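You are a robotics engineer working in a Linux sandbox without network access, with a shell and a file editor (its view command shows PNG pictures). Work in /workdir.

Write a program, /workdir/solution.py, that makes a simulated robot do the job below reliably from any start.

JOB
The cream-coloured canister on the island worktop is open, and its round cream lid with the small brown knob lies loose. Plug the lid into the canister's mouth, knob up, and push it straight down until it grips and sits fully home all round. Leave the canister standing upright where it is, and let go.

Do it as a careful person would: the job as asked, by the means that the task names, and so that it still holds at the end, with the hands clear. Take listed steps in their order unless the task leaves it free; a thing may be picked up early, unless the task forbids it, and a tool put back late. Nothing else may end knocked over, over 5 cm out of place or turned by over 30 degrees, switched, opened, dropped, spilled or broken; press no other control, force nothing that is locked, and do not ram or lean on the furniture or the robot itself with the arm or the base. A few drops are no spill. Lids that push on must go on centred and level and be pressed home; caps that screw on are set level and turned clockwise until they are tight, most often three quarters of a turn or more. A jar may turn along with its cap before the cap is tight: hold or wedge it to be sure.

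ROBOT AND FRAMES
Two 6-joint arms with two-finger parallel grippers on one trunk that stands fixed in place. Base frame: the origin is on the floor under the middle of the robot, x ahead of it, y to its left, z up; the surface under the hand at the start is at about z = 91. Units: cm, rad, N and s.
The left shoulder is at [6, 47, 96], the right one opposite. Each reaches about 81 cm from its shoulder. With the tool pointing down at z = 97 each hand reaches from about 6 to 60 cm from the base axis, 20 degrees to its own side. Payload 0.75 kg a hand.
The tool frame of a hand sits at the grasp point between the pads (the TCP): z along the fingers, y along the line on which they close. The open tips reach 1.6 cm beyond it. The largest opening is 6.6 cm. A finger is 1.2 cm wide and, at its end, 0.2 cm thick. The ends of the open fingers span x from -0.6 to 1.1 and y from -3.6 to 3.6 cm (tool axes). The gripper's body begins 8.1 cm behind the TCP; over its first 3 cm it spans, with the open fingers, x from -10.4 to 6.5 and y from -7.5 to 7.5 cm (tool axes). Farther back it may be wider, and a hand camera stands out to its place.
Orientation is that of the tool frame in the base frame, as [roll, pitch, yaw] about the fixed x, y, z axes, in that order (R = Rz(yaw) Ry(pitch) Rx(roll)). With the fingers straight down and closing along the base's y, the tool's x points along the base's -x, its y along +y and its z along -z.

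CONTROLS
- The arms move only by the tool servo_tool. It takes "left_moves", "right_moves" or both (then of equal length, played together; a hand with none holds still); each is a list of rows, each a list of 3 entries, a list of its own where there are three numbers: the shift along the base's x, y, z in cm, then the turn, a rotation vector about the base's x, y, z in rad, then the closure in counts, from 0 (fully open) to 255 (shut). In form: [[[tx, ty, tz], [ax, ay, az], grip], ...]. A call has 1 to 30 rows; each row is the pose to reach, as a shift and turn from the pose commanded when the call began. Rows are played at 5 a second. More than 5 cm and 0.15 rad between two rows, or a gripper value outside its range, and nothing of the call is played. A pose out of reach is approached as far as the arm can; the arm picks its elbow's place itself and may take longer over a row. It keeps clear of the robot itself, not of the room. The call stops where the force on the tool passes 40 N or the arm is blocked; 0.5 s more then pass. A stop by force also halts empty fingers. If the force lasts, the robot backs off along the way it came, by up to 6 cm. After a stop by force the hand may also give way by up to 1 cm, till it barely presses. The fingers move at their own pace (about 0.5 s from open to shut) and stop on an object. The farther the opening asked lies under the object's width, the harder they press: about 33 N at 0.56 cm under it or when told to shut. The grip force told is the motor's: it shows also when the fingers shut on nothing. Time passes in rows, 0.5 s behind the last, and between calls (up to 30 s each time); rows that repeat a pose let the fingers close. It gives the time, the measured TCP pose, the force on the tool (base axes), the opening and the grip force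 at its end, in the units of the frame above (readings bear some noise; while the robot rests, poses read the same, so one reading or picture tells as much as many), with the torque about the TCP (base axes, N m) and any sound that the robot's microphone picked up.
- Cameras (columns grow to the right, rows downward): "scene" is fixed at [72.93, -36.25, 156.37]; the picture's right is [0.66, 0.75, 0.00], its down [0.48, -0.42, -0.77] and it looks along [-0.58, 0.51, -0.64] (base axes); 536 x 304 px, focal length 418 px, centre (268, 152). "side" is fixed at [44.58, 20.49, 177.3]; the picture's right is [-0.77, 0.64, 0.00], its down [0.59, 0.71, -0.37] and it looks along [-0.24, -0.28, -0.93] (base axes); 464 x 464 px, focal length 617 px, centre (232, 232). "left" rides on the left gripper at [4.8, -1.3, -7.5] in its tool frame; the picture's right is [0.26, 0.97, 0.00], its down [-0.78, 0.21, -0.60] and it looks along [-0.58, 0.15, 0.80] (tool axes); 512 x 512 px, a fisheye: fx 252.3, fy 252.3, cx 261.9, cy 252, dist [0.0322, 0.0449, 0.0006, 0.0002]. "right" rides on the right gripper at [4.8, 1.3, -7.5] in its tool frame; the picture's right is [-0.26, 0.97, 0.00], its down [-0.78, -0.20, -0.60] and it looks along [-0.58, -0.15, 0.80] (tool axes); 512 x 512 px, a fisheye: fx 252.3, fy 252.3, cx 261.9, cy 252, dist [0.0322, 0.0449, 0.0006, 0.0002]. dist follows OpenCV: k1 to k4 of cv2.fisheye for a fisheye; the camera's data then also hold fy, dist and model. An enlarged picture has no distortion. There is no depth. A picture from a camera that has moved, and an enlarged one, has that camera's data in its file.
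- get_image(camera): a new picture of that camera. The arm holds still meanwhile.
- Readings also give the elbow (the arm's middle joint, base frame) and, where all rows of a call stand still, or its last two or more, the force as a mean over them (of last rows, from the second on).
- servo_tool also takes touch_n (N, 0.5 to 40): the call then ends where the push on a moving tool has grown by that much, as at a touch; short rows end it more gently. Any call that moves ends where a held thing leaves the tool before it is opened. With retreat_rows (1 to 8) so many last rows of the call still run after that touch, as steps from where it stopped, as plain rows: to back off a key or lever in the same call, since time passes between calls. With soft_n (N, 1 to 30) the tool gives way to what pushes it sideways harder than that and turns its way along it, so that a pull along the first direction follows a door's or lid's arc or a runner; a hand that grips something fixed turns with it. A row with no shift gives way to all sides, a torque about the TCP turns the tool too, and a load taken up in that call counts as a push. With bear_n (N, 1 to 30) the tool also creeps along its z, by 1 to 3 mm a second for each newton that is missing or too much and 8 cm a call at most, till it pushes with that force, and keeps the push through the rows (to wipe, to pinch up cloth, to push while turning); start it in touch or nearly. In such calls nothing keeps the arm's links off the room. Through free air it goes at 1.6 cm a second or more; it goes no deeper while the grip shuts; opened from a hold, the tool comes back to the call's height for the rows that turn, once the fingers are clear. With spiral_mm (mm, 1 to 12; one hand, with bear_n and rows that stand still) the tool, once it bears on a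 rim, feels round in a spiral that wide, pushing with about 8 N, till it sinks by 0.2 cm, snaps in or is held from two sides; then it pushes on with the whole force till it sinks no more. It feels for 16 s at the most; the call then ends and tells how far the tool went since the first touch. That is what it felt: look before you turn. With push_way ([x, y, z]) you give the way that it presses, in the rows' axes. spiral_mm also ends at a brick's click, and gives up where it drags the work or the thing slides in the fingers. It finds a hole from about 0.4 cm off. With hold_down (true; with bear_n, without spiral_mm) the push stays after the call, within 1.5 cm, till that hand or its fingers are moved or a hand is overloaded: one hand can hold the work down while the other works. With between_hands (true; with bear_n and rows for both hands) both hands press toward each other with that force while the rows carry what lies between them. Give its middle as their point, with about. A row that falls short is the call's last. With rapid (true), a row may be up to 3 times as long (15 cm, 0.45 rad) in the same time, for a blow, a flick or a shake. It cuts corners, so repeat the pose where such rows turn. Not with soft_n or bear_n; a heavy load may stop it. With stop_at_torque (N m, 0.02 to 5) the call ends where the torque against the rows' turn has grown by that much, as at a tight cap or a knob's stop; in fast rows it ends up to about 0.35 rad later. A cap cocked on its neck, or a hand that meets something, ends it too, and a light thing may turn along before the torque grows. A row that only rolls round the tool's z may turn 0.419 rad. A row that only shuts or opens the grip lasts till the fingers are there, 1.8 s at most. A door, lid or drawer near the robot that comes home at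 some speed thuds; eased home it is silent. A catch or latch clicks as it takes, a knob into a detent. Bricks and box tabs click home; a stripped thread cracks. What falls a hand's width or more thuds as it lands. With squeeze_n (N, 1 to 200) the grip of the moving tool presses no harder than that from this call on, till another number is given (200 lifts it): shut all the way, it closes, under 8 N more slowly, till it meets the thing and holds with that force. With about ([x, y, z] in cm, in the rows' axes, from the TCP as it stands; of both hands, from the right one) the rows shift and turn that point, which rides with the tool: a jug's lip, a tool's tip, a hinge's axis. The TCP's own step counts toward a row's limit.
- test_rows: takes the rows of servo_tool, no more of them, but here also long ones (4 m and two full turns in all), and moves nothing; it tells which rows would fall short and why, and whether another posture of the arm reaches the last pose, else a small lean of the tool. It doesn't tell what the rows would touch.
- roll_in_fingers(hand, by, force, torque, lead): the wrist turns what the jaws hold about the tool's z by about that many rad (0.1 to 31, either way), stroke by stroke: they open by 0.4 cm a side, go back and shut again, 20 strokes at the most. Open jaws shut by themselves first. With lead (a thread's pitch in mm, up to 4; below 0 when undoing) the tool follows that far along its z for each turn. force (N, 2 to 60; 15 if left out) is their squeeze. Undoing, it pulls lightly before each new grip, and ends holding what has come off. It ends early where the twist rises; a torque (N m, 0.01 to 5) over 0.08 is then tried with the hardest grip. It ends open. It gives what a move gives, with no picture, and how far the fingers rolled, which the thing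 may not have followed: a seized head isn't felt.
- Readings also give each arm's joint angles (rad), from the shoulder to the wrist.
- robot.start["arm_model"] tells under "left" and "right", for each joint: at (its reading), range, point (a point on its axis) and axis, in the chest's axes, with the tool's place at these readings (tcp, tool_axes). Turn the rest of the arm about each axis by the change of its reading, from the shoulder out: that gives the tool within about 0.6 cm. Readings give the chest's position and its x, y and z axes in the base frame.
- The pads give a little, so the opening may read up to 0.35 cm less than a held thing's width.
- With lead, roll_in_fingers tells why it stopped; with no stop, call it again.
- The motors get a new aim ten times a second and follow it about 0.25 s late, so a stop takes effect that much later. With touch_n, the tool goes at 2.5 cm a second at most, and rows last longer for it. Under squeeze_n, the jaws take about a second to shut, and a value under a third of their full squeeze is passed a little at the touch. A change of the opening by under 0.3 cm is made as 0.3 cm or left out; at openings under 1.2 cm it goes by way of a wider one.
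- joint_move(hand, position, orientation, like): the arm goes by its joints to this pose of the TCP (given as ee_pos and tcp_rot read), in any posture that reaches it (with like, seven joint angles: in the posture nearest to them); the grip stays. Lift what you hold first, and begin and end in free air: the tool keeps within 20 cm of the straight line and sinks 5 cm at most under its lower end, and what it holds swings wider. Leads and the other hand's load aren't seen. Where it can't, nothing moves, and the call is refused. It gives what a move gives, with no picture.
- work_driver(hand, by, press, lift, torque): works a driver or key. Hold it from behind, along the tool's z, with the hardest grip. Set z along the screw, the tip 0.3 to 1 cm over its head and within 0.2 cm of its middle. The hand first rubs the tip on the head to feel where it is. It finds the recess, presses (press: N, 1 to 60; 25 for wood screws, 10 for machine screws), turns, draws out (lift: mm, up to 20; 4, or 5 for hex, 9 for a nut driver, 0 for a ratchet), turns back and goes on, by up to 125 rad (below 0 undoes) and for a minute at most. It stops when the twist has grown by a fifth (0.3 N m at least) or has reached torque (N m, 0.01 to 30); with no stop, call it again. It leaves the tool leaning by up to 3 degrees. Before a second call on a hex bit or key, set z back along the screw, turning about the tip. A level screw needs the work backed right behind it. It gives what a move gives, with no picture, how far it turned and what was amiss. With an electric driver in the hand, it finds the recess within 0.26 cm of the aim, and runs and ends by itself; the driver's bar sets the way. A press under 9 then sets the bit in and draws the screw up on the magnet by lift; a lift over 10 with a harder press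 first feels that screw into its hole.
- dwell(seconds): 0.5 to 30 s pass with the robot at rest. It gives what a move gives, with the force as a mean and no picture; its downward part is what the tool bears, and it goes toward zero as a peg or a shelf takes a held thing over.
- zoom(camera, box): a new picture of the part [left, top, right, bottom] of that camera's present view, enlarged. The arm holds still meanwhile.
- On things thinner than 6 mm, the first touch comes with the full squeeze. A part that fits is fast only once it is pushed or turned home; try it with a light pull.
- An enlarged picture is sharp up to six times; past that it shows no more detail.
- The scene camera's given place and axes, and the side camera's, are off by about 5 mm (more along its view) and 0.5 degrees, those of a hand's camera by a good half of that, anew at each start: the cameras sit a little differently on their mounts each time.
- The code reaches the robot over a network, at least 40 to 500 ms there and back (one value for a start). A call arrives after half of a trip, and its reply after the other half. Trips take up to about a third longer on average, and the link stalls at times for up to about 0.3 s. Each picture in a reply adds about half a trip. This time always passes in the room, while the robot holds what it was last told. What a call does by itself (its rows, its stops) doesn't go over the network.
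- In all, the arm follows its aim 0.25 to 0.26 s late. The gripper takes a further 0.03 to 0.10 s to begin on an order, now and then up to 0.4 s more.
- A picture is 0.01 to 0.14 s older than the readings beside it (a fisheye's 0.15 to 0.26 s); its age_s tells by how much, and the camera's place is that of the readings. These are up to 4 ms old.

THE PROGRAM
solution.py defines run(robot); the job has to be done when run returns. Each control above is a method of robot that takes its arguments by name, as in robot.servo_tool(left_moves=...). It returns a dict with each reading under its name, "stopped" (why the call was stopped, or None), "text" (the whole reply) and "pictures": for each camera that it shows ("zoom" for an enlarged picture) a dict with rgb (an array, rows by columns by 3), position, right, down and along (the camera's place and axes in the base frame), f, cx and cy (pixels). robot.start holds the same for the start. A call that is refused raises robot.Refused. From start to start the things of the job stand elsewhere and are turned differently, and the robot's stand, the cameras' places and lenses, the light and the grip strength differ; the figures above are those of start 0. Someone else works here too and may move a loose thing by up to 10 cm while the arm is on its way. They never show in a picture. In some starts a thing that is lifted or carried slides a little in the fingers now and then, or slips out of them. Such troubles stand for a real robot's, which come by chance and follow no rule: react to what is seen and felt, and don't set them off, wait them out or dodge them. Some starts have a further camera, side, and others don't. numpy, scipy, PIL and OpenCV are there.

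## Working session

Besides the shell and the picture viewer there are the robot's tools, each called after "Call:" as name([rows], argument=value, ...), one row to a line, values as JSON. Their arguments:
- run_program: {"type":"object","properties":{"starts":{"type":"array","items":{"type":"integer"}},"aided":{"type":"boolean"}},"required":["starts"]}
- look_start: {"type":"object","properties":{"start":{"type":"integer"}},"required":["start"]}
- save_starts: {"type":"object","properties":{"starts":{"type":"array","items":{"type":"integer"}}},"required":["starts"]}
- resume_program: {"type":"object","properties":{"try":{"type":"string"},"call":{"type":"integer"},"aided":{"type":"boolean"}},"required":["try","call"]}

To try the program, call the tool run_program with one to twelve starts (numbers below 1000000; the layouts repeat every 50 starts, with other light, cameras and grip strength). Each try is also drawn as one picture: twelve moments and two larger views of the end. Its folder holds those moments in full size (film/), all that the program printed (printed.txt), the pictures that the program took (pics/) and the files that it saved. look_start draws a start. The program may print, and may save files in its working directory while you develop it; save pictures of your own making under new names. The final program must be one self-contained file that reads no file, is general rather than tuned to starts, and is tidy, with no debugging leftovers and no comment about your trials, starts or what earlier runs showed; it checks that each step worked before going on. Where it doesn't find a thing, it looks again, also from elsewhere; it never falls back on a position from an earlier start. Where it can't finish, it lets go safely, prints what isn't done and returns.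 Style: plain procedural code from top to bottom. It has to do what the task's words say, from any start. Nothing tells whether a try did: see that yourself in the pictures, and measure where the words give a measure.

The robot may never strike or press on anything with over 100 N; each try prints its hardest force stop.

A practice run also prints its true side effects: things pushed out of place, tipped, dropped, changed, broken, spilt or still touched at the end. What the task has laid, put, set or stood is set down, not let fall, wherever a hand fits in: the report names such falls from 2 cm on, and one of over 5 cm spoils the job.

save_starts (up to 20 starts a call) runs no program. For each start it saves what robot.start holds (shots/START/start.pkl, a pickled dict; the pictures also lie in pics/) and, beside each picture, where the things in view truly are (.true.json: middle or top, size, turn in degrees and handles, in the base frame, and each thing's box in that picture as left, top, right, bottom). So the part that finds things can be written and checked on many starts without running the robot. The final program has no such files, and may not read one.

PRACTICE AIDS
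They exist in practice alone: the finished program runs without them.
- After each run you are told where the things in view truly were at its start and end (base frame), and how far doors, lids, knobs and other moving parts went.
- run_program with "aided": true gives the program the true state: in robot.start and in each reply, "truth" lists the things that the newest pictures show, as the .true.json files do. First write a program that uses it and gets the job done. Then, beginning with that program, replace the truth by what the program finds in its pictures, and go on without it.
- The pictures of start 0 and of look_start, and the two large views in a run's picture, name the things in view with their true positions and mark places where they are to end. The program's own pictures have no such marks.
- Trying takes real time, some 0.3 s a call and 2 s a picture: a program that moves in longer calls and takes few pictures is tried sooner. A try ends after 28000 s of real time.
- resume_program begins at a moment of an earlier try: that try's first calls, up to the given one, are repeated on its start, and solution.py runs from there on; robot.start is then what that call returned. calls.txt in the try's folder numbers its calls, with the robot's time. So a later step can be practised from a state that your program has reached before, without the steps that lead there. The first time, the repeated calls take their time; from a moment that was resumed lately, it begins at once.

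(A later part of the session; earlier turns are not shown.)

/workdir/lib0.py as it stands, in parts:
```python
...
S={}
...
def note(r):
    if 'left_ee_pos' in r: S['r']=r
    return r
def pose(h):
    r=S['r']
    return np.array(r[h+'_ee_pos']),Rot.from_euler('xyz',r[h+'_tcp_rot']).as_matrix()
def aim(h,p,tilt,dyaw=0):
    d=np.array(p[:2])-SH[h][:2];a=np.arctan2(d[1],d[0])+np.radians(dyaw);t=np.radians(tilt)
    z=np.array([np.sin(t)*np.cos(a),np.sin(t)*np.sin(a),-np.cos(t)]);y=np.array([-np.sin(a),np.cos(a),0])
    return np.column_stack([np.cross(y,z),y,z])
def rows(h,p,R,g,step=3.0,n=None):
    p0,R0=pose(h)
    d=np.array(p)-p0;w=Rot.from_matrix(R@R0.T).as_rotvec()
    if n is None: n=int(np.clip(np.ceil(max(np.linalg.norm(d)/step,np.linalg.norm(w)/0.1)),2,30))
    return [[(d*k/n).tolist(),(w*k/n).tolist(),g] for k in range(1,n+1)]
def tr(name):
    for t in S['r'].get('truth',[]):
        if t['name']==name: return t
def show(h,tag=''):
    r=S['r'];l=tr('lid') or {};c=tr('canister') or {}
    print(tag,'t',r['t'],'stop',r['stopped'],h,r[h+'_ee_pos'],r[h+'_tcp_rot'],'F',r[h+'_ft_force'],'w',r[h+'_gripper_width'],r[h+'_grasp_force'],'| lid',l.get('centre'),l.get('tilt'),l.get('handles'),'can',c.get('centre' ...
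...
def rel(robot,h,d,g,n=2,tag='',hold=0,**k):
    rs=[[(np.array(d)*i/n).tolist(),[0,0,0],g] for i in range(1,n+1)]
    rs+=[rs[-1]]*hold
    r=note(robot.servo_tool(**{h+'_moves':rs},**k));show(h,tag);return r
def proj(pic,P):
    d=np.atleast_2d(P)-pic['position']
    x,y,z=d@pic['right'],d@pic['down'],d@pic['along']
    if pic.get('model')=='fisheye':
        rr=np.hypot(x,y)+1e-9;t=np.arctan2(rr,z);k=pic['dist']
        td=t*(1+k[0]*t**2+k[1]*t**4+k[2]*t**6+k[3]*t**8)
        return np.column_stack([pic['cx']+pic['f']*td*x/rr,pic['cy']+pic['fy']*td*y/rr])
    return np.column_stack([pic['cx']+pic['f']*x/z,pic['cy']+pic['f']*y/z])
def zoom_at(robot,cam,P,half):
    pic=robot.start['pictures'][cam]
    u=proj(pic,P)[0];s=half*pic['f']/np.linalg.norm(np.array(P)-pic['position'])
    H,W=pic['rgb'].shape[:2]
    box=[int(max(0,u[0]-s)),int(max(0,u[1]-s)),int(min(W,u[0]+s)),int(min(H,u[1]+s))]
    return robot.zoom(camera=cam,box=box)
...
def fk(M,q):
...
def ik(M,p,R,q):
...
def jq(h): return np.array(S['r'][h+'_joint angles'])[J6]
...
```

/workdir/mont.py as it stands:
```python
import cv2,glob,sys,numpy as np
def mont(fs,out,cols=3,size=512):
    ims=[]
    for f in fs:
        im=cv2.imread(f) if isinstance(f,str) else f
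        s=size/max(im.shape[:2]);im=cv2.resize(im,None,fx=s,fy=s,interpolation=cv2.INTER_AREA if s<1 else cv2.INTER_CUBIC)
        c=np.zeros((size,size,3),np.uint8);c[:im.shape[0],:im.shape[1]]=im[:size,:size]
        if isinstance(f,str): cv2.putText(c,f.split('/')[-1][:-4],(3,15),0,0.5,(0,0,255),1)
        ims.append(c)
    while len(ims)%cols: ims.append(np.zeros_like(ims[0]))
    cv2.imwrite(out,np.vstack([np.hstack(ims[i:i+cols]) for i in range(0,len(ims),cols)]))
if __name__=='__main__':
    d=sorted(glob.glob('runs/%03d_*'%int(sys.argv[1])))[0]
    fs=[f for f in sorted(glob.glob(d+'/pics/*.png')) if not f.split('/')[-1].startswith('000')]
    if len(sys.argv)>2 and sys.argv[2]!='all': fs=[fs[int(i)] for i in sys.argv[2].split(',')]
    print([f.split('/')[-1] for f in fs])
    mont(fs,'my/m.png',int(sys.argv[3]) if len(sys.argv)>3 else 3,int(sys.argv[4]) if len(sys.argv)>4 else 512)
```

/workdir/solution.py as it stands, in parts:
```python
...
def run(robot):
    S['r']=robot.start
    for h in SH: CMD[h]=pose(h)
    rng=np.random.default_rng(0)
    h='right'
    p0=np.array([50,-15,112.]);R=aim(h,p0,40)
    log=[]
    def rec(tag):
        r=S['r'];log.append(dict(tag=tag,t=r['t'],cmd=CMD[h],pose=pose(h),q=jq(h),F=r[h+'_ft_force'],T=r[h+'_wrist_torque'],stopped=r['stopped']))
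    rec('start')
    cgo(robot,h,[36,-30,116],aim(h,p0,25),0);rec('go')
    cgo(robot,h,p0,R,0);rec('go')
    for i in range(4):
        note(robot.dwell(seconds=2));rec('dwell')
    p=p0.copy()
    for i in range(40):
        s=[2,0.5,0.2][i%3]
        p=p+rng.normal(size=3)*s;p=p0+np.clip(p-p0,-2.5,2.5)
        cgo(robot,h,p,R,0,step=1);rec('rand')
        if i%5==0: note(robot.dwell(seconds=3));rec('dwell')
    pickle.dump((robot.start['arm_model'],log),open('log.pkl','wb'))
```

```bash
cd /workdir; cat >> lib0.py <<'E'
PLAY=np.array([.004,.018,.012,.004,.005,.004])
SIDE={'left':np.zeros(6),'right':np.zeros(6)}
def joints(robot,h):
    return ik(robot.start['arm_model'][h],*pose(h),jq(h)) if 'arm_model' in robot.start else ik(MODEL[h],*pose(h),jq(h))
def model(robot,h): return MODEL[h]
def move(robot,h,p,R,g,step=3.0,tag=None,**k):
    M=model(robot,h);q0=joints(robot,h)
    r=note(robot.servo_tool(**{h+'_moves':rows(h,p,R,g,step)},**k))
    q1=joints(robot,h);qt=ik(M,p,R,q1)
    p1,R1,J=fk(M,qt);p0=fk(M,q0)
    qb=ik(M,p+(p0[0]-p)*min(1,3/np.linalg.norm(p0[0]-p)),Rot.from_rotvec(Rot.from_matrix(p0[1]@R.T).as_rotvec()*min(1,3/np.linalg.norm(p0[0]-p))).as_matrix()@R,qt)
    SIDE[h]=np.clip(SIDE[h]*(np.linalg.norm(p0[0]-p)<3)+(qt-qb)/PLAY,-1,1)
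    if tag is not None: show(h,tag)
    return r
def settle(robot,h,p,R,g,tol=0.05,tries=8,verbose=False,**k):
    M=model(robot,h);stuck=np.zeros(6)
    for i in range(tries):
        q=joints(robot,h);e=np.array(p)-pose(h)[0]
        if verbose: print('   e',e.round(2),np.round(SIDE[h],1))
        if np.hypot(*e[:2])<tol and abs(e[2])<2*tol: break
        J=fk(M,q)[2];dq=ik(M,p,R,q)-q
        dq[np.abs(dq)*np.maximum(np.linalg.norm(J[:3],axis=0),5)<tol*0.4]=0
        s=np.sign(dq)
        c=dq+np.abs(s)*(s-SIDE[h])*PLAY*0.8+s*stuck*PLAY*0.2
        tw=J@c;n=int(max(1,np.ceil(np.linalg.norm(tw[:3])/0.7),np.ceil(np.linalg.norm(tw[3:])/0.05)))
        r=note(robot.servo_tool(**{h+'_moves':[[(tw[:3]*j/n).tolist(),(tw[3:]*j/n).tolist(),g] for j in range(1,n+1)]},**k))
        m=joints(robot,h)-q
        SIDE[h]=np.clip(SIDE[h]+(c-m)/PLAY,-1,1)
        stuck=(np.abs(m)<0.3*np.abs(dq))*1.0
        if r['stopped']: break
    return i
E
python3 - <<'E'
import pickle
M=pickle.load(open('/workdir/shots/0/start.pkl','rb'))['arm_model']
open('/workdir/lib0.py','a').write('MODEL='+repr(M)+'\n')
E
cat > exp1.py <<'E'
def run(robot):
    S['r']=robot.start
    lid=np.array(tr('lid')['handles'][0]);can=np.array(tr('canister')['centre'])
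    h='left'
    move(robot,'right',[28,-25,118],aim('right',[28,-25],10),0,tag='park')
    R=aim(h,lid,35)
    move(robot,h,lid-R[:,2]*6+[0,0,2],R,0,tag='pre')
    settle(robot,h,lid-R[:,2]*3+[0,0,.5],R,0,verbose=True)
    settle(robot,h,lid-R[:,2]*0.7,R,0,verbose=True);show(h,'at')
    robot.get_image(camera='left')
    rel(robot,h,[0,0,0],255,n=1,tag='grip')
    robot.get_image(camera='left')
    p,R=pose(h)
    move(robot,h,p+[0,0,16],R,255,tag='lift')
    off=pose(h)[0]-np.array(tr('lid')['centre'])
    R=aim(h,can,35)
    tgt=np.array([can[0],can[1],104.5+2.2+1.5])
    move(robot,h,tgt+off+[0,0,1],R,255,tag='over')
    for i in range(3):
        settle(robot,h,pose(h)[0]+tgt-tr('lid')['centre'],R,255,verbose=True);show(h,'hover')
    robot.get_image(camera='left')
    zoom_at(robot,'scene',tgt,9);zoom_at(robot,'side',tgt,9)
E
cat lib0.py exp1.py > solution.py
```

```text
(no output)
```

Call:
run_program(starts=[44], aided=true)

```text
start 44: the program ran to its end; ended at 40 s after 39 calls; force stops 0; side effects: canister/cap is still touched; picture: runs/009_start44/film.png
truly, at the start (base frame, cm): canister middle [41.2, 3.4, 97.7], turned -99.0 degrees; lid middle [50.0, 17.0, 93.2], turned 180.0 degrees
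truly, at the end (base frame, cm): canister middle [41.2, 3.4, 97.7], turned -99.0 degrees; lid middle [41.1, 3.4, 108.2], turned 163.0 degrees; candied orange slice middle [75.0, -1.1, 97.1], turned 80.0 degrees; candied orange slice middle [76.2, -0.5, 96.4], turned 18.0 degrees; candied orange slice middle [76.0, -5.3, 96.3], turned -53.0 degrees; candied orange slice middle [80.0, -3.4, 95.6], turned -118.0 degrees; candied orange slice middle [80.0, -9.4, 96.1], turned -92.0 degrees; candied orange slice middle [81.9, 0.2, 95.6], turned 175.0 degrees
  1.  -0.5 -1.   0.2 -0. ]
   e [-0.05  0.07 -0.21] [ 0.4  1.  -0.2 -0.  -1.   0. ]
   e [-0.22  0.15 -0.28] [-0.6 -0.7  1.   0.3 -0.5  0.6]
   e [0.05 0.01 0.08] [ 0.7 -0.9  0.9 -1.   1.   0.7]
at t 16.4 stop None left [49.62, 17.22, 95.39] [-3.137, 0.611, 2.548] F [15.6, -10.3, 0.8] w 6.6 0.1 | lid [50.0, 17.0, 93.2] 0 [[50.0, 17.0, 94.9]] can [41.2, 3.4, 97.7] 0 
grip t 17.7 stop None left [49.52, 17.28, 95.69] [3.133, 0.614, 2.536] F [12.4, -6.9, 2.7] w 1.95 32.2 | lid [50.1, 17.1, 93.2] 0 [[50.1, 17.1, 94.9]] can [41.2, 3.4, 97.7] 0 
lift t 19.6 stop None left [49.81, 17.22, 110.69] [3.134, 0.597, 2.541] F [-2.4, 2.6, -8.8] w 1.95 32.1 | lid [50.3, 16.9, 108.1] 1 [[50.3, 16.9, 109.9]] can [41.2, 3.4, 97.7] 0 
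over t 21.4 stop None left [40.55, 3.93, 113.21] [-3.136, 0.634, 2.257] F [-11.9, 15.5, -12.2] w 1.95 31.9 | lid [40.9, 3.4, 110.6] 1 [[40.9, 3.5, 112.4]] can [41.2, 3.4, 97.7] 0 
   e [ 0.3  0.  -2.4] [ 1.   1.  -1.   0.6  1.  -0.8]
   e [-0.02  0.13  0.09] [-0.4  0.9  0.6 -0.5  0.4  0.2]
   e [0.01 0.   0.05] [ 0.7 -0.7 -0.5 -1.  -0.   1. ]
hover t 24.4 stop None left [40.84, 3.93, 110.76] [3.138, 0.607, 2.243] F [2.1, -0.1, -4.3] w 1.95 32.2 | lid [41.2, 3.5, 108.2] 0 [[41.2, 3.5, 109.9]] can [41.2, 3.4, 97.7] 0 
   e [ 0.  -0.1  0. ] [ 0.7 -0.7 -0.5 -1.  -0.   1. ]
   e [0.05 0.03 0.04] [-0.   0.7  0.5  1.  -0.4 -0.8]
   e [ 0.1   0.08 -0.01] [-1.   0.9 -0.5  1.   0.1 -1. ]
   e [-0.09 -0.03  0.07] [-0.7 -0.7  0.6  0.8 -0.3 -1. ]
   e [ 0.02  0.05 -0.06] [ 0.8 -1.  -0.4 -0.2  0.3  1. ]
   e [ 0.04  0.06 -0.09] [ 1.  -1.   0.8 -1.  -0.7  1. ]
   e [-0.03 -0.02  0.26] [ 1.  -1.   0.3 -1.   0.5  0.7]
   e [ 0.02  0.06 -0.18] [ 0.5 -1.  -0.4  0.4  0.6 -0.3]
hover t 32.2 stop None left [40.91, 3.81, 110.81] [3.138, 0.616, 2.25] F [11.2, -16.2, 8.7] w 1.95 32.0 | lid [41.3, 3.4, 108.2] 0 [[41.3, 3.4, 110.0]] can [41.2, 3.4, 97.7] 0 
   e [-0.1  0.  -0. ] [-0.9 -0.9  0.5  1.   0.6 -1. ]
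   e [ 0.03  0.   -0.19] [-0.7  0.7 -0.4  0.1  0.4 -1. ]
   e [-0.04  0.05  0.31] [ 0.4  0.9  0.5  0.1 -0.3 -0.7]
   e [-0.02  0.07 -0.  ] [-0.7 -0.8 -0.2  0.3 -0.1 -0.8]
   e [-0.12  0.02  0.05] [-0.4 -1.   1.  -0.5 -1.  -0.4]
   e [0.08 0.08 0.13] [ 0.1 -1.   1.   1.  -0.7 -1. ]
   e [ 0.05  0.06 -0.31] [-0.1 -1.   0.2 -1.  -0.5  1. ]
   e [-0.05 -0.06 -0.23] [ 1.  -1.   1.  -0.4 -1.   1. ]
hover t 39.9 stop None left [40.75, 3.79, 110.85] [3.138, 0.614, 2.25] F [14.1, -15.4, 8.1] w 1.95 31.7 | lid [41.1, 3.4, 108.2] 0 [[41.1, 3.4, 110.0]] can [41.2, 3.4, 97.7] 0
```

```bash
cd /workdir; cat runs/009*/printed.txt | head -50; python3 mont.py 9 all 5 380; tail -1 runs/009*/calls.txt
```

```text
park t 2.4 stop None right [28.2, -24.8, 118.01] [3.126, 0.154, -2.36] F [8.5, 9.1, 11.5] w 6.6 0.1 | lid [50.0, 17.0, 93.2] 0 [[50.0, 17.0, 94.9]] can [41.2, 3.4, 97.7] 0 
pre t 4.8 stop None left [46.89, 19.1, 102.1] [-3.13, 0.611, 2.547] F [0.4, -1.0, 6.4] w 6.6 0.0 | lid [50.0, 17.0, 93.2] 0 [[50.0, 17.0, 94.9]] can [41.2, 3.4, 97.7] 0 
   e [ 1.69 -1.13 -4.24] [-1.  1.  1.  1. -1. -1.]
   e [-0.    0.02  0.24] [ 0.5  0.6  1.  -0.3 -1.   0.7]
   e [-0.15  0.03  0.13] [-0.3 -1.   1.  -1.  -0.5  1. ]
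   e [-0.14  0.04  0.11] [ 0.8 -1.   1.  -0.3  1.   1. ]
   e [ 0.06  0.04 -0.04] [ 0.3 -1.   1.   1.  -0.4  0.5]
   e [ 0.15 -0.03  0.03] [-0.9 -0.8  0.8  0.8 -0.9  0.3]
   e [-0.05  0.05 -0.18] [-0.9  0.8 -0.7  0.8  0.1 -0.8]
   e [-0.    0.05 -0.17] [-0.7  1.  -0.6 -0.9  1.  -1. ]
   e [ 1.1  -0.72 -2.33] [ 0.8  1.  -0.5 -1.   0.2 -0. ]
   e [-0.05  0.07 -0.21] [ 0.4  1.  -0.2 -0.  -1.   0. ]
   e [-0.22  0.15 -0.28] [-0.6 -0.7  1.   0.3 -0.5  0.6]
   e [0.05 0.01 0.08] [ 0.7 -0.9  0.9 -1.   1.   0.7]
at t 16.4 stop None left [49.62, 17.22, 95.39] [-3.137, 0.611, 2.548] F [15.6, -10.3, 0.8] w 6.6 0.1 | lid [50.0, 17.0, 93.2] 0 [[50.0, 17.0, 94.9]] can [41.2, 3.4, 97.7] 0 
grip t 17.7 stop None left [49.52, 17.28, 95.69] [3.133, 0.614, 2.536] F [12.4, -6.9, 2.7] w 1.95 32.2 | lid [50.1, 17.1, 93.2] 0 [[50.1, 17.1, 94.9]] can [41.2, 3.4, 97.7] 0 
lift t 19.6 stop None left [49.81, 17.22, 110.69] [3.134, 0.597, 2.541] F [-2.4, 2.6, -8.8] w 1.95 32.1 | lid [50.3, 16.9, 108.1] 1 [[50.3, 16.9, 109.9]] can [41.2, 3.4, 97.7] 0 
over t 21.4 stop None left [40.55, 3.93, 113.21] [-3.136, 0.634, 2.257] F [-11.9, 15.5, -12.2] w 1.95 31.9 | lid [40.9, 3.4, 110.6] 1 [[40.9, 3.5, 112.4]] can [41.2, 3.4, 97.7] 0 
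   e [ 0.3  0.  -2.4] [ 1.   1.  -1.   0.6  1.  -0.8]
   e [-0.02  0.13  0.09] [-0.4  0.9  0.6 -0.5  0.4  0.2]
   e [0.01 0.   0.05] [ 0.7 -0.7 -0.5 -1.  -0.   1. ]
hover t 24.4 stop None left [40.84, 3.93, 110.76] [3.138, 0.607, 2.243] F [2.1, -0.1, -4.3] w 1.95 32.2 | lid [41.2, 3.5, 108.2] 0 [[41.2, 3.5, 109.9]] can [41.2, 3.4, 97.7] 0 
   e [ 0.  -0.1  0. ] [ 0.7 -0.7 -0.5 -1.  -0.   1. ]
   e [0.05 0.03 0.04] [-0.   0.7  0.5  1.  -0.4 -0.8]
   e [ 0.1   0.08 -0.01] [-1.   0.9 -0.5  1.   0.1 -1. ]
   e [-0.09 -0.03  0.07] [-0.7 -0.7  0.6  0.8 -0.3 -1. ]
   e [ 0.02  0.05 -0.06] [ 0.8 -1.  -0.4 -0.2  0.3  1. ]
   e [ 0.04  0.06 -0.09] [ 1.  -1.   0.8 -1.  -0.7  1. ]
   e [-0.03 -0.02  0.26] [ 1.  -1.   0.3 -1.   0.5  0.7]
   e [ 0.02  0.06 -0.18] [ 0.5 -1.  -0.4  0.4  0.6 -0.3]
hover t 32.2 stop None left [40.91, 3.81, 110.81] [3.138, 0.616, 2.25] F [11.2, -16.2, 8.7] w 1.95 32.0 | lid [41.3, 3.4, 108.2] 0 [[41.3, 3.4, 110.0]] can [41.2, 3.4, 97.7] 0 
   e [-0.1  0.  -0. ] [-0.9 -0.9  0.5  1.   0.6 -1. ]
   e [ 0.03  0.   -0.19] [-0.7  0.7 -0.4  0.1  0.4 -1. ]
   e [-0.04  0.05  0.31] [ 0.4  0.9  0.5  0.1 -0.3 -0.7]
   e [-0.02  0.07 -0.  ] [-0.7 -0.8 -0.2  0.3 -0.1 -0.8]
   e [-0.12  0.02  0.05] [-0.4 -1.   1.  -0.5 -1.  -0.4]
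   e [0.08 0.08 0.13] [ 0.1 -1.   1.   1.  -0.7 -1. ]
   e [ 0.05  0.06 -0.31] [-0.1 -1.   0.2 -1.  -0.5  1. ]
   e [-0.05 -0.06 -0.23] [ 1.  -1.   1.  -0.4 -1.   1. ]
hover t 39.9 stop None left [40.75, 3.79, 110.85] [3.138, 0.614, 2.25] F [14.1, -15.4, 8.1] w 1.95 31.7 | lid [41.1, 3.4, 108.2] 0 [[41.1, 3.4, 110.0]] can [41.2, 3.4, 97.7] 0 
['016_left.png', '019_left.png', '044_left.png', '045_zoom.png', '046_zoom.png']
39 40.3 s zoom
```

View /workdir/my/m.png

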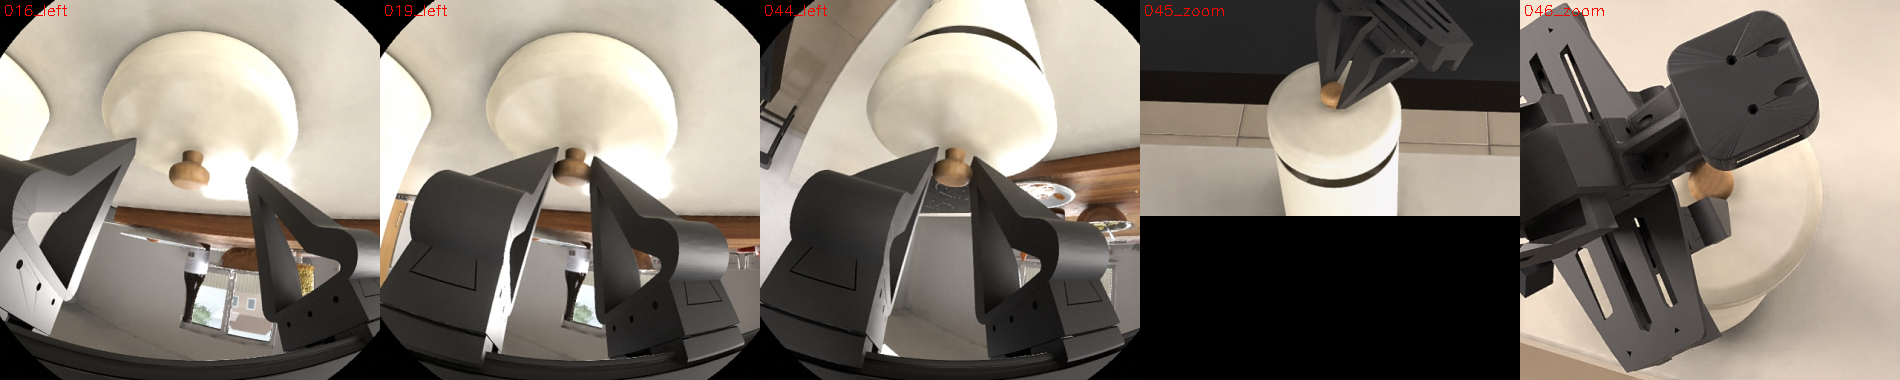

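```bash
cd /workdir; sed -i 's/c=dq+np.abs(s)\*(s-SIDE\[h\])\*PLAY\*0.8+s\*stuck\*PLAY\*0.2/c=dq+np.abs(s)*(s-SIDE[h])*PLAY*0.5+s*stuck*PLAY*0.1/' lib0.py
cat >> lib0.py <<'E'
def brief(h,tag=''):
    r=S['r'];l=tr('lid');c=tr('canister')
    print(tag,r['stopped'] or '',r[h+'_ee_pos'],'F',r[h+'_ft_force'],'lid',l and (l['centre'],l['tilt']),'can',c and (c['centre'][:2],c['tilt']),[x for x in r['text'].split('\n') if not x.startswith(('left','right','chest','t:'))] or '')
E
cat > exp1.py <<'E'
def run(robot):
    S['r']=robot.start
    h='left'
    for i in range(16):
        note(robot.servo_tool(left_moves=[[[0,0,-.35],[0,0,0],255]]));brief(h)
        if i in (4,6,9,12,15): robot.get_image(camera='left')
        if S['r']['stopped']: break
    zoom_at(robot,'scene',tr('lid')['centre'],9)
E
cat lib0.py exp1.py > solution.py
```

```text
(no output)
```

Call:
resume_program(try="runs/009_start44", call=36, aided=true)

```text
start 44: the program crashed; ended at 54 s after 21 calls; force stops 0; side effects: canister/cap is still touched; picture: runs/010_start44/film.png
truly, at the start (base frame, cm): canister middle [41.2, 3.4, 97.7], turned -99.0 degrees; lid middle [50.0, 17.0, 93.2], turned 180.0 degrees
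truly, at the end (base frame, cm): canister middle [41.0, 3.6, 97.8], turned -99.0 degrees; lid middle [41.0, 3.6, 105.3], turned 163.0 degrees; candied orange slice middle [75.0, -1.1, 97.1], turned 80.0 degrees; candied orange slice middle [76.2, -0.5, 96.4], turned 18.0 degrees; candied orange slice middle [76.0, -5.3, 96.3], turned -53.0 degrees; candied orange slice middle [80.0, -3.4, 95.6], turned -118.0 degrees; candied orange slice middle [80.0, -9.4, 96.1], turned -92.0 degrees; candied orange slice middle [81.9, 0.2, 95.6], turned 175.0 degrees; white plate middle [83.1, -3.7, 96.4], turned 180.0 degrees
  [40.72, 3.78, 110.45] F [14.1, -17.7, 7.1] lid ([41.1, 3.3, 107.9], 0) can ([41.2, 3.4], 0) 
  [40.72, 3.74, 110.08] F [14.6, -17.0, 7.4] lid ([41.1, 3.3, 107.5], 0) can ([41.2, 3.4], 0) 
  [40.69, 3.78, 109.6] F [15.0, -18.5, 7.9] lid ([41.1, 3.4, 107.0], 0) can ([41.2, 3.4], 0) 
  [40.66, 3.81, 109.32] F [14.9, -18.3, 6.7] lid ([41.0, 3.4, 106.7], 0) can ([41.2, 3.4], 0) 
  [40.64, 3.82, 109.29] F [14.5, -18.4, 8.9] lid ([41.0, 3.4, 106.7], 1) can ([41.2, 3.4], 0) 
  [40.6, 3.87, 109.25] F [13.2, -16.3, 8.2] lid ([41.0, 3.4, 106.7], 1) can ([41.2, 3.4], 0) 
  [40.58, 3.89, 109.23] F [12.2, -15.9, 9.5] lid ([41.0, 3.4, 106.7], 1) can ([41.2, 3.4], 0) 
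  [40.54, 3.91, 109.23] F [11.8, -14.2, 11.8] lid ([41.0, 3.5, 106.6], 2) can ([41.2, 3.4], 0) 
  [40.53, 3.94, 109.06] F [10.4, -14.7, 11.8] lid ([41.0, 3.5, 106.5], 3) can ([41.2, 3.4], 0) 
  [40.53, 3.96, 108.93] F [11.4, -13.0, 11.9] lid ([41.0, 3.5, 106.4], 4) can ([41.3, 3.4], 1) 
  [40.41, 4.08, 108.26] F [7.1, -7.8, 6.6] lid ([40.9, 3.6, 105.7], 4) can ([41.1, 3.5], 0) 
  [40.43, 4.01, 108.03] F [10.4, -12.9, 11.1] lid ([40.9, 3.6, 105.5], 3) can ([41.0, 3.6], 0) 
  [40.5, 3.98, 107.96] F [11.4, -13.6, 12.5] lid ([41.0, 3.6, 105.4], 2) can ([41.0, 3.6], 0) 
  [40.5, 4.0, 107.85] F [11.8, -12.8, 14.1] lid ([40.9, 3.6, 105.3], 1) can ([41.0, 3.6], 0) ['heard: snap']
  [40.51, 4.0, 107.84] F [12.5, -13.6, 14.6] lid ([40.9, 3.6, 105.3], 1) can ([41.0, 3.6], 0) 
  [40.54, 3.97, 107.85] F [12.2, -13.5, 16.5] lid ([41.0, 3.6, 105.3], 1) can ([41.0, 3.6], 0) 
Traceback (most recent call last):
  File "solution.py", line 124, in run
    zoom_at(robot,'scene',tr('lid')['centre'],9)
    ~~~~~~~^^^^^^^^^^^^^^^^^^^^^^^^^^^^^^^^^^^^^
  File "solution.py", line 42, in zoom_at
    pic=robot.start['pictures'][cam]
        ~~~~~~~~~~~~~~~~~~~~~~~^^^^^
KeyError: 'scene'
```

```bash
cd /workdir; cat > exp1.py <<'E'
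def run(robot):
    S['r']=robot.start
    h='left'
    R=pose(h)[1]
    er=np.array([R[0,2],R[1,2],0]);er/=np.linalg.norm(er);et=np.array([-er[1],er[0],0])
    for a,b in [(.1,0),(0,.15),(0,.25),(0,-.35),(.3,0),(-.25,0),(0,.5),(.5,0),(-.5,0)]:
        can=np.array(tr('canister')['centre'])
        tgt=np.array([can[0],can[1],107.2])+a*er+b*et
        for i in range(2): settle(robot,h,pose(h)[0]+tgt-tr('lid')['centre'],R,255,tol=0.06,tries=5)
        z0=pose(h)[0][2];out=[]
        for i in range(10):
            note(robot.servo_tool(left_moves=[[[0,0,-.4],[0,0,0],255]]))
            l=np.array(tr('lid')['centre'])-tr('canister')['centre']
            out.append('%.1f,%.1f,%.1f/%d/%d'%(l@er,l@et,tr('lid')['centre'][2]-106.7,tr('lid')['tilt'],tr('canister')['tilt']))
            if tr('lid')['centre'][2]<105.9 or 'snap' in S['r']['text']: break
            if (i+1)*.4-(z0-pose(h)[0][2])>2.8: break
        print(a,b,' '.join(out),tr('canister')['centre'])
        if 'snap' in S['r']['text']: return
        p=pose(h)[0]
        move(robot,h,[p[0],p[1],z0+3.5],R,255,step=1)
        print('  after',tr('lid')['tilt'],tr('canister')['centre'])
E
cat lib0.py exp1.py > solution.py
```

```text
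(no output)
```

Call:
resume_program(try="runs/009_start44", call=36, aided=true)

```text
start 44: the program ran to its end; ended at 174 s after 144 calls; force stops 0; side effects: canister/cap is still touched; picture: runs/011_start44/film.png
truly, at the start (base frame, cm): canister middle [41.2, 3.4, 97.7], turned -99.0 degrees; lid middle [50.0, 17.0, 93.2], turned 180.0 degrees
truly, at the end (base frame, cm): canister middle [40.2, 4.4, 97.7], turned -99.0 degrees; lid middle [40.0, 4.5, 111.6], turned 164.0 degrees; candied orange slice middle [75.0, -1.1, 97.1], turned 80.0 degrees; candied orange slice middle [76.2, -0.5, 96.4], turned 18.0 degrees; candied orange slice middle [76.0, -5.3, 96.3], turned -53.0 degrees
0.1 0 0.1,0.0,0.3/0/0 0.1,-0.1,-0.3/0/0 0.1,0.0,-0.6/0/0 0.1,-0.1,-1.2/0/0 [41.2, 3.4, 97.7]
  after 0 [41.2, 3.4, 97.7]
0 0.15 -0.1,0.2,0.1/1/0 -0.2,0.2,0.0/0/0 -0.2,0.2,0.0/0/0 -0.3,0.3,0.0/1/0 -0.3,0.3,-0.1/1/0 -0.3,0.3,-0.1/2/0 -0.4,0.2,-0.1/2/0 -0.3,0.1,-0.5/5/0 -0.3,0.1,-0.9/7/0 [41.2, 3.4, 97.7]
  after 4 [41.1, 3.5, 97.7]
0 0.25 0.2,0.5,0.6/4/0 0.2,0.5,0.3/4/0 0.3,0.4,0.0/1/1 0.4,0.3,-0.1/2/0 0.3,0.4,-0.1/2/0 0.4,0.3,-0.1/2/0 0.4,0.3,-0.1/2/0 0.4,0.3,-0.1/2/0 0.4,0.3,-0.1/3/0 0.4,0.3,-0.2/3/0 [41.1, 3.5, 97.7]
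  after 7 [41.1, 3.6, 97.7]
0 -0.35 0.2,-0.0,0.8/4/0 0.4,-0.0,0.5/4/0 0.4,0.0,0.1/4/0 0.2,0.1,-0.6/4/0 0.1,0.0,-1.0/4/0 [40.9, 3.5, 97.8]
  after 5 [40.8, 3.5, 97.7]
0.3 0 0.2,-0.0,0.1/5/0 0.2,-0.0,-0.4/5/0 0.3,0.0,-0.9/5/0 [40.8, 3.5, 97.7]
  after 4 [40.8, 3.5, 97.7]
-0.25 0 -0.1,0.1,0.2/2/0 0.0,0.0,-0.1/2/2 -0.1,-0.0,-0.7/4/0 -0.1,-0.0,-1.1/4/0 [40.9, 3.5, 97.8]
  after 4 [40.9, 3.6, 97.7]
0 0.5 0.2,0.5,0.4/4/0 0.2,0.6,0.1/1/0 0.3,0.5,0.0/0/0 0.3,0.5,0.0/0/0 0.3,0.5,-0.1/1/0 0.3,0.5,-0.1/1/0 0.4,0.6,-0.1/2/0 0.4,0.6,-0.1/2/0 0.4,0.6,-0.1/2/0 [40.8, 3.6, 97.7]
  after 4 [40.7, 3.7, 97.7]
0.5 0 0.5,-0.0,0.3/2/0 0.6,0.1,0.0/2/0 0.6,-0.0,-0.2/4/0 0.6,-0.0,-0.2/5/0 0.4,0.0,-0.7/9/0 0.4,0.0,-0.8/8/0 0.5,-0.0,-0.8/9/0 0.4,0.0,-0.8/8/0 0.5,-0.0,-0.8/8/0 0.5,-0.0,-0.8/8/0 [40.7, 3.7, 97.7]
  after 10 [40.7, 3.7, 97.7]
-0.5 0 0.1,0.0,0.4/5/0 0.0,0.0,0.4/4/0 0.0,0.0,0.3/4/0 0.0,0.0,-0.3/3/0 0.0,0.0,-0.8/3/0 0.0,0.0,-1.1/3/0 [40.3, 4.3, 97.7]
  after 3 [40.2, 4.4, 97.7]
```

```bash
cd /workdir; cat > common.py <<'E'
import pickle,json,glob,os,cv2,numpy as np
def load(i):
    s=pickle.load(open(f'shots/{i}/start.pkl','rb'))
    th={}
    for f in glob.glob(f'shots/{i}/pics/*.true.json'):
        for t in json.load(open(f))['things']: th.setdefault(t['name'],t)
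    return s,th
E
cat > an2.py <<'E'
from common import *
from lib0 import proj
from mont import mont
xs=np.arange(15,85,.4);ys=np.arange(35,-45,-.4)
X,Y=np.meshgrid(xs[::-1],ys,indexing='ij')
ims=[]
for i in [0,4,9,15,18,20,21,25,29,30,34,36,40,43,46,49,2,38]:
    s,th=load(i);pic=s['pictures'].get('side',s['pictures']['scene'])
    u=proj(pic,np.c_[X.ravel(),Y.ravel(),np.full(X.size,91.)]).astype('f4').reshape(*X.shape,2)
    im=cv2.remap(pic['rgb'][:,:,::-1],u[...,0],u[...,1],cv2.INTER_LINEAR)
    im=cv2.resize(im,None,fx=1.5,fy=1.5)
    for x in (30,40,50,60,70):
        r=int((85-x)/.4*1.5);cv2.line(im,(0,r),(8,r),(0,0,255));cv2.putText(im,str(x),(10,r+4),0,.35,(0,0,255))
    cv2.line(im,(131,0),(131,10),(0,0,255));cv2.putText(im,str(i),(250,20),0,.6,(255,0,0),2)
    ims.append(im)
mont(ims,'my/m.png',6,300)
E
python3 an2.py
```

```text
(no output)
```

View /workdir/my/m.png

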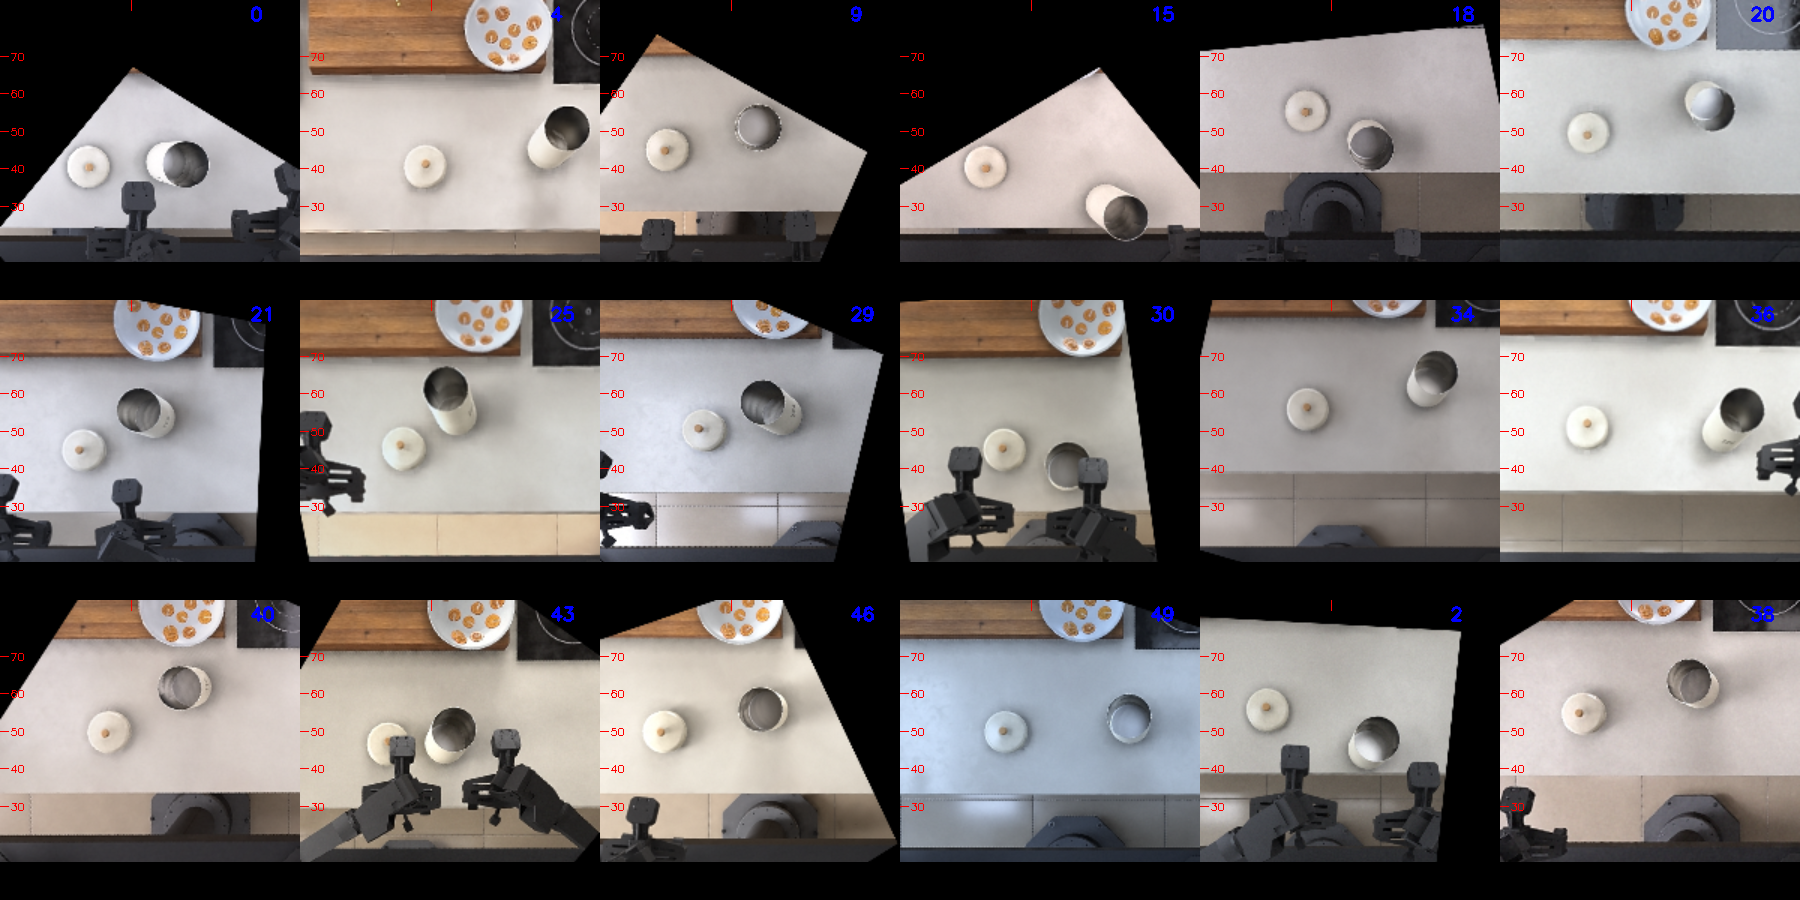

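```bash
cd /workdir; cat > an3.py <<'E'
from common import *
from mont import mont
ims=[]
for h in ('left','right'):
  for i in [1,4,8,13,18,23,29,34,41]:
    s,th=load(i);im=s['pictures'][h]['rgb'][130:290,130:400,::-1]
    im=cv2.resize(im,None,fx=4/3*1.0,fy=4/3*1.0,interpolation=cv2.INTER_CUBIC)
    ims.append(im)
cv2.imwrite('my/m.png',np.vstack([np.hstack(ims[k:k+5]) for k in (0,4,9,13)]))
from scipy.spatial.transform import Rotation as Rot
for i in (0,1,4,8):
  s,th=load(i)
  for h in ('left','right'):
    R=Rot.from_euler('xyz',s[h+'_tcp_rot']).as_matrix();p=s['pictures'][h]
    print(i,h,(R.T@(p['position']-s[h+'_ee_pos'])).round(2),(R.T@p['along']).round(3),p['f'],p['cx'],p['cy'],p['dist'])
E
python3 an3.py
```

```text
0 left [ 4.8  -1.16 -7.51] [-0.577  0.153  0.802] 252.3 261.9 252.0 [0.0322 0.0449 0.0006 0.0002]
0 right [ 4.73  1.33 -7.41] [-0.578 -0.152  0.802] 252.3 261.9 252.0 [0.0322 0.0449 0.0006 0.0002]
1 left [ 4.78 -1.21 -7.47] [-0.578  0.154  0.801] 252.3 261.9 252.0 [0.0322 0.0449 0.0006 0.0002]
1 right [ 4.73  1.31 -7.42] [-0.577 -0.153  0.802] 252.3 261.9 252.0 [0.0322 0.0449 0.0006 0.0002]
4 left [ 4.84 -1.37 -7.46] [-0.576  0.153  0.803] 252.3 261.9 252.0 [0.0322 0.0449 0.0006 0.0002]
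4 right [ 4.89  1.18 -7.42] [-0.576 -0.152  0.803] 252.3 261.9 252.0 [0.0322 0.0449 0.0006 0.0002]
8 left [ 4.79 -1.18 -7.48] [-0.577  0.152  0.802] 252.3 261.9 252.0 [0.0322 0.0449 0.0006 0.0002]
8 right [ 4.66  1.32 -7.41] [-0.577 -0.154  0.802] 252.3 261.9 252.0 [0.0322 0.0449 0.0006 0.0002]
```

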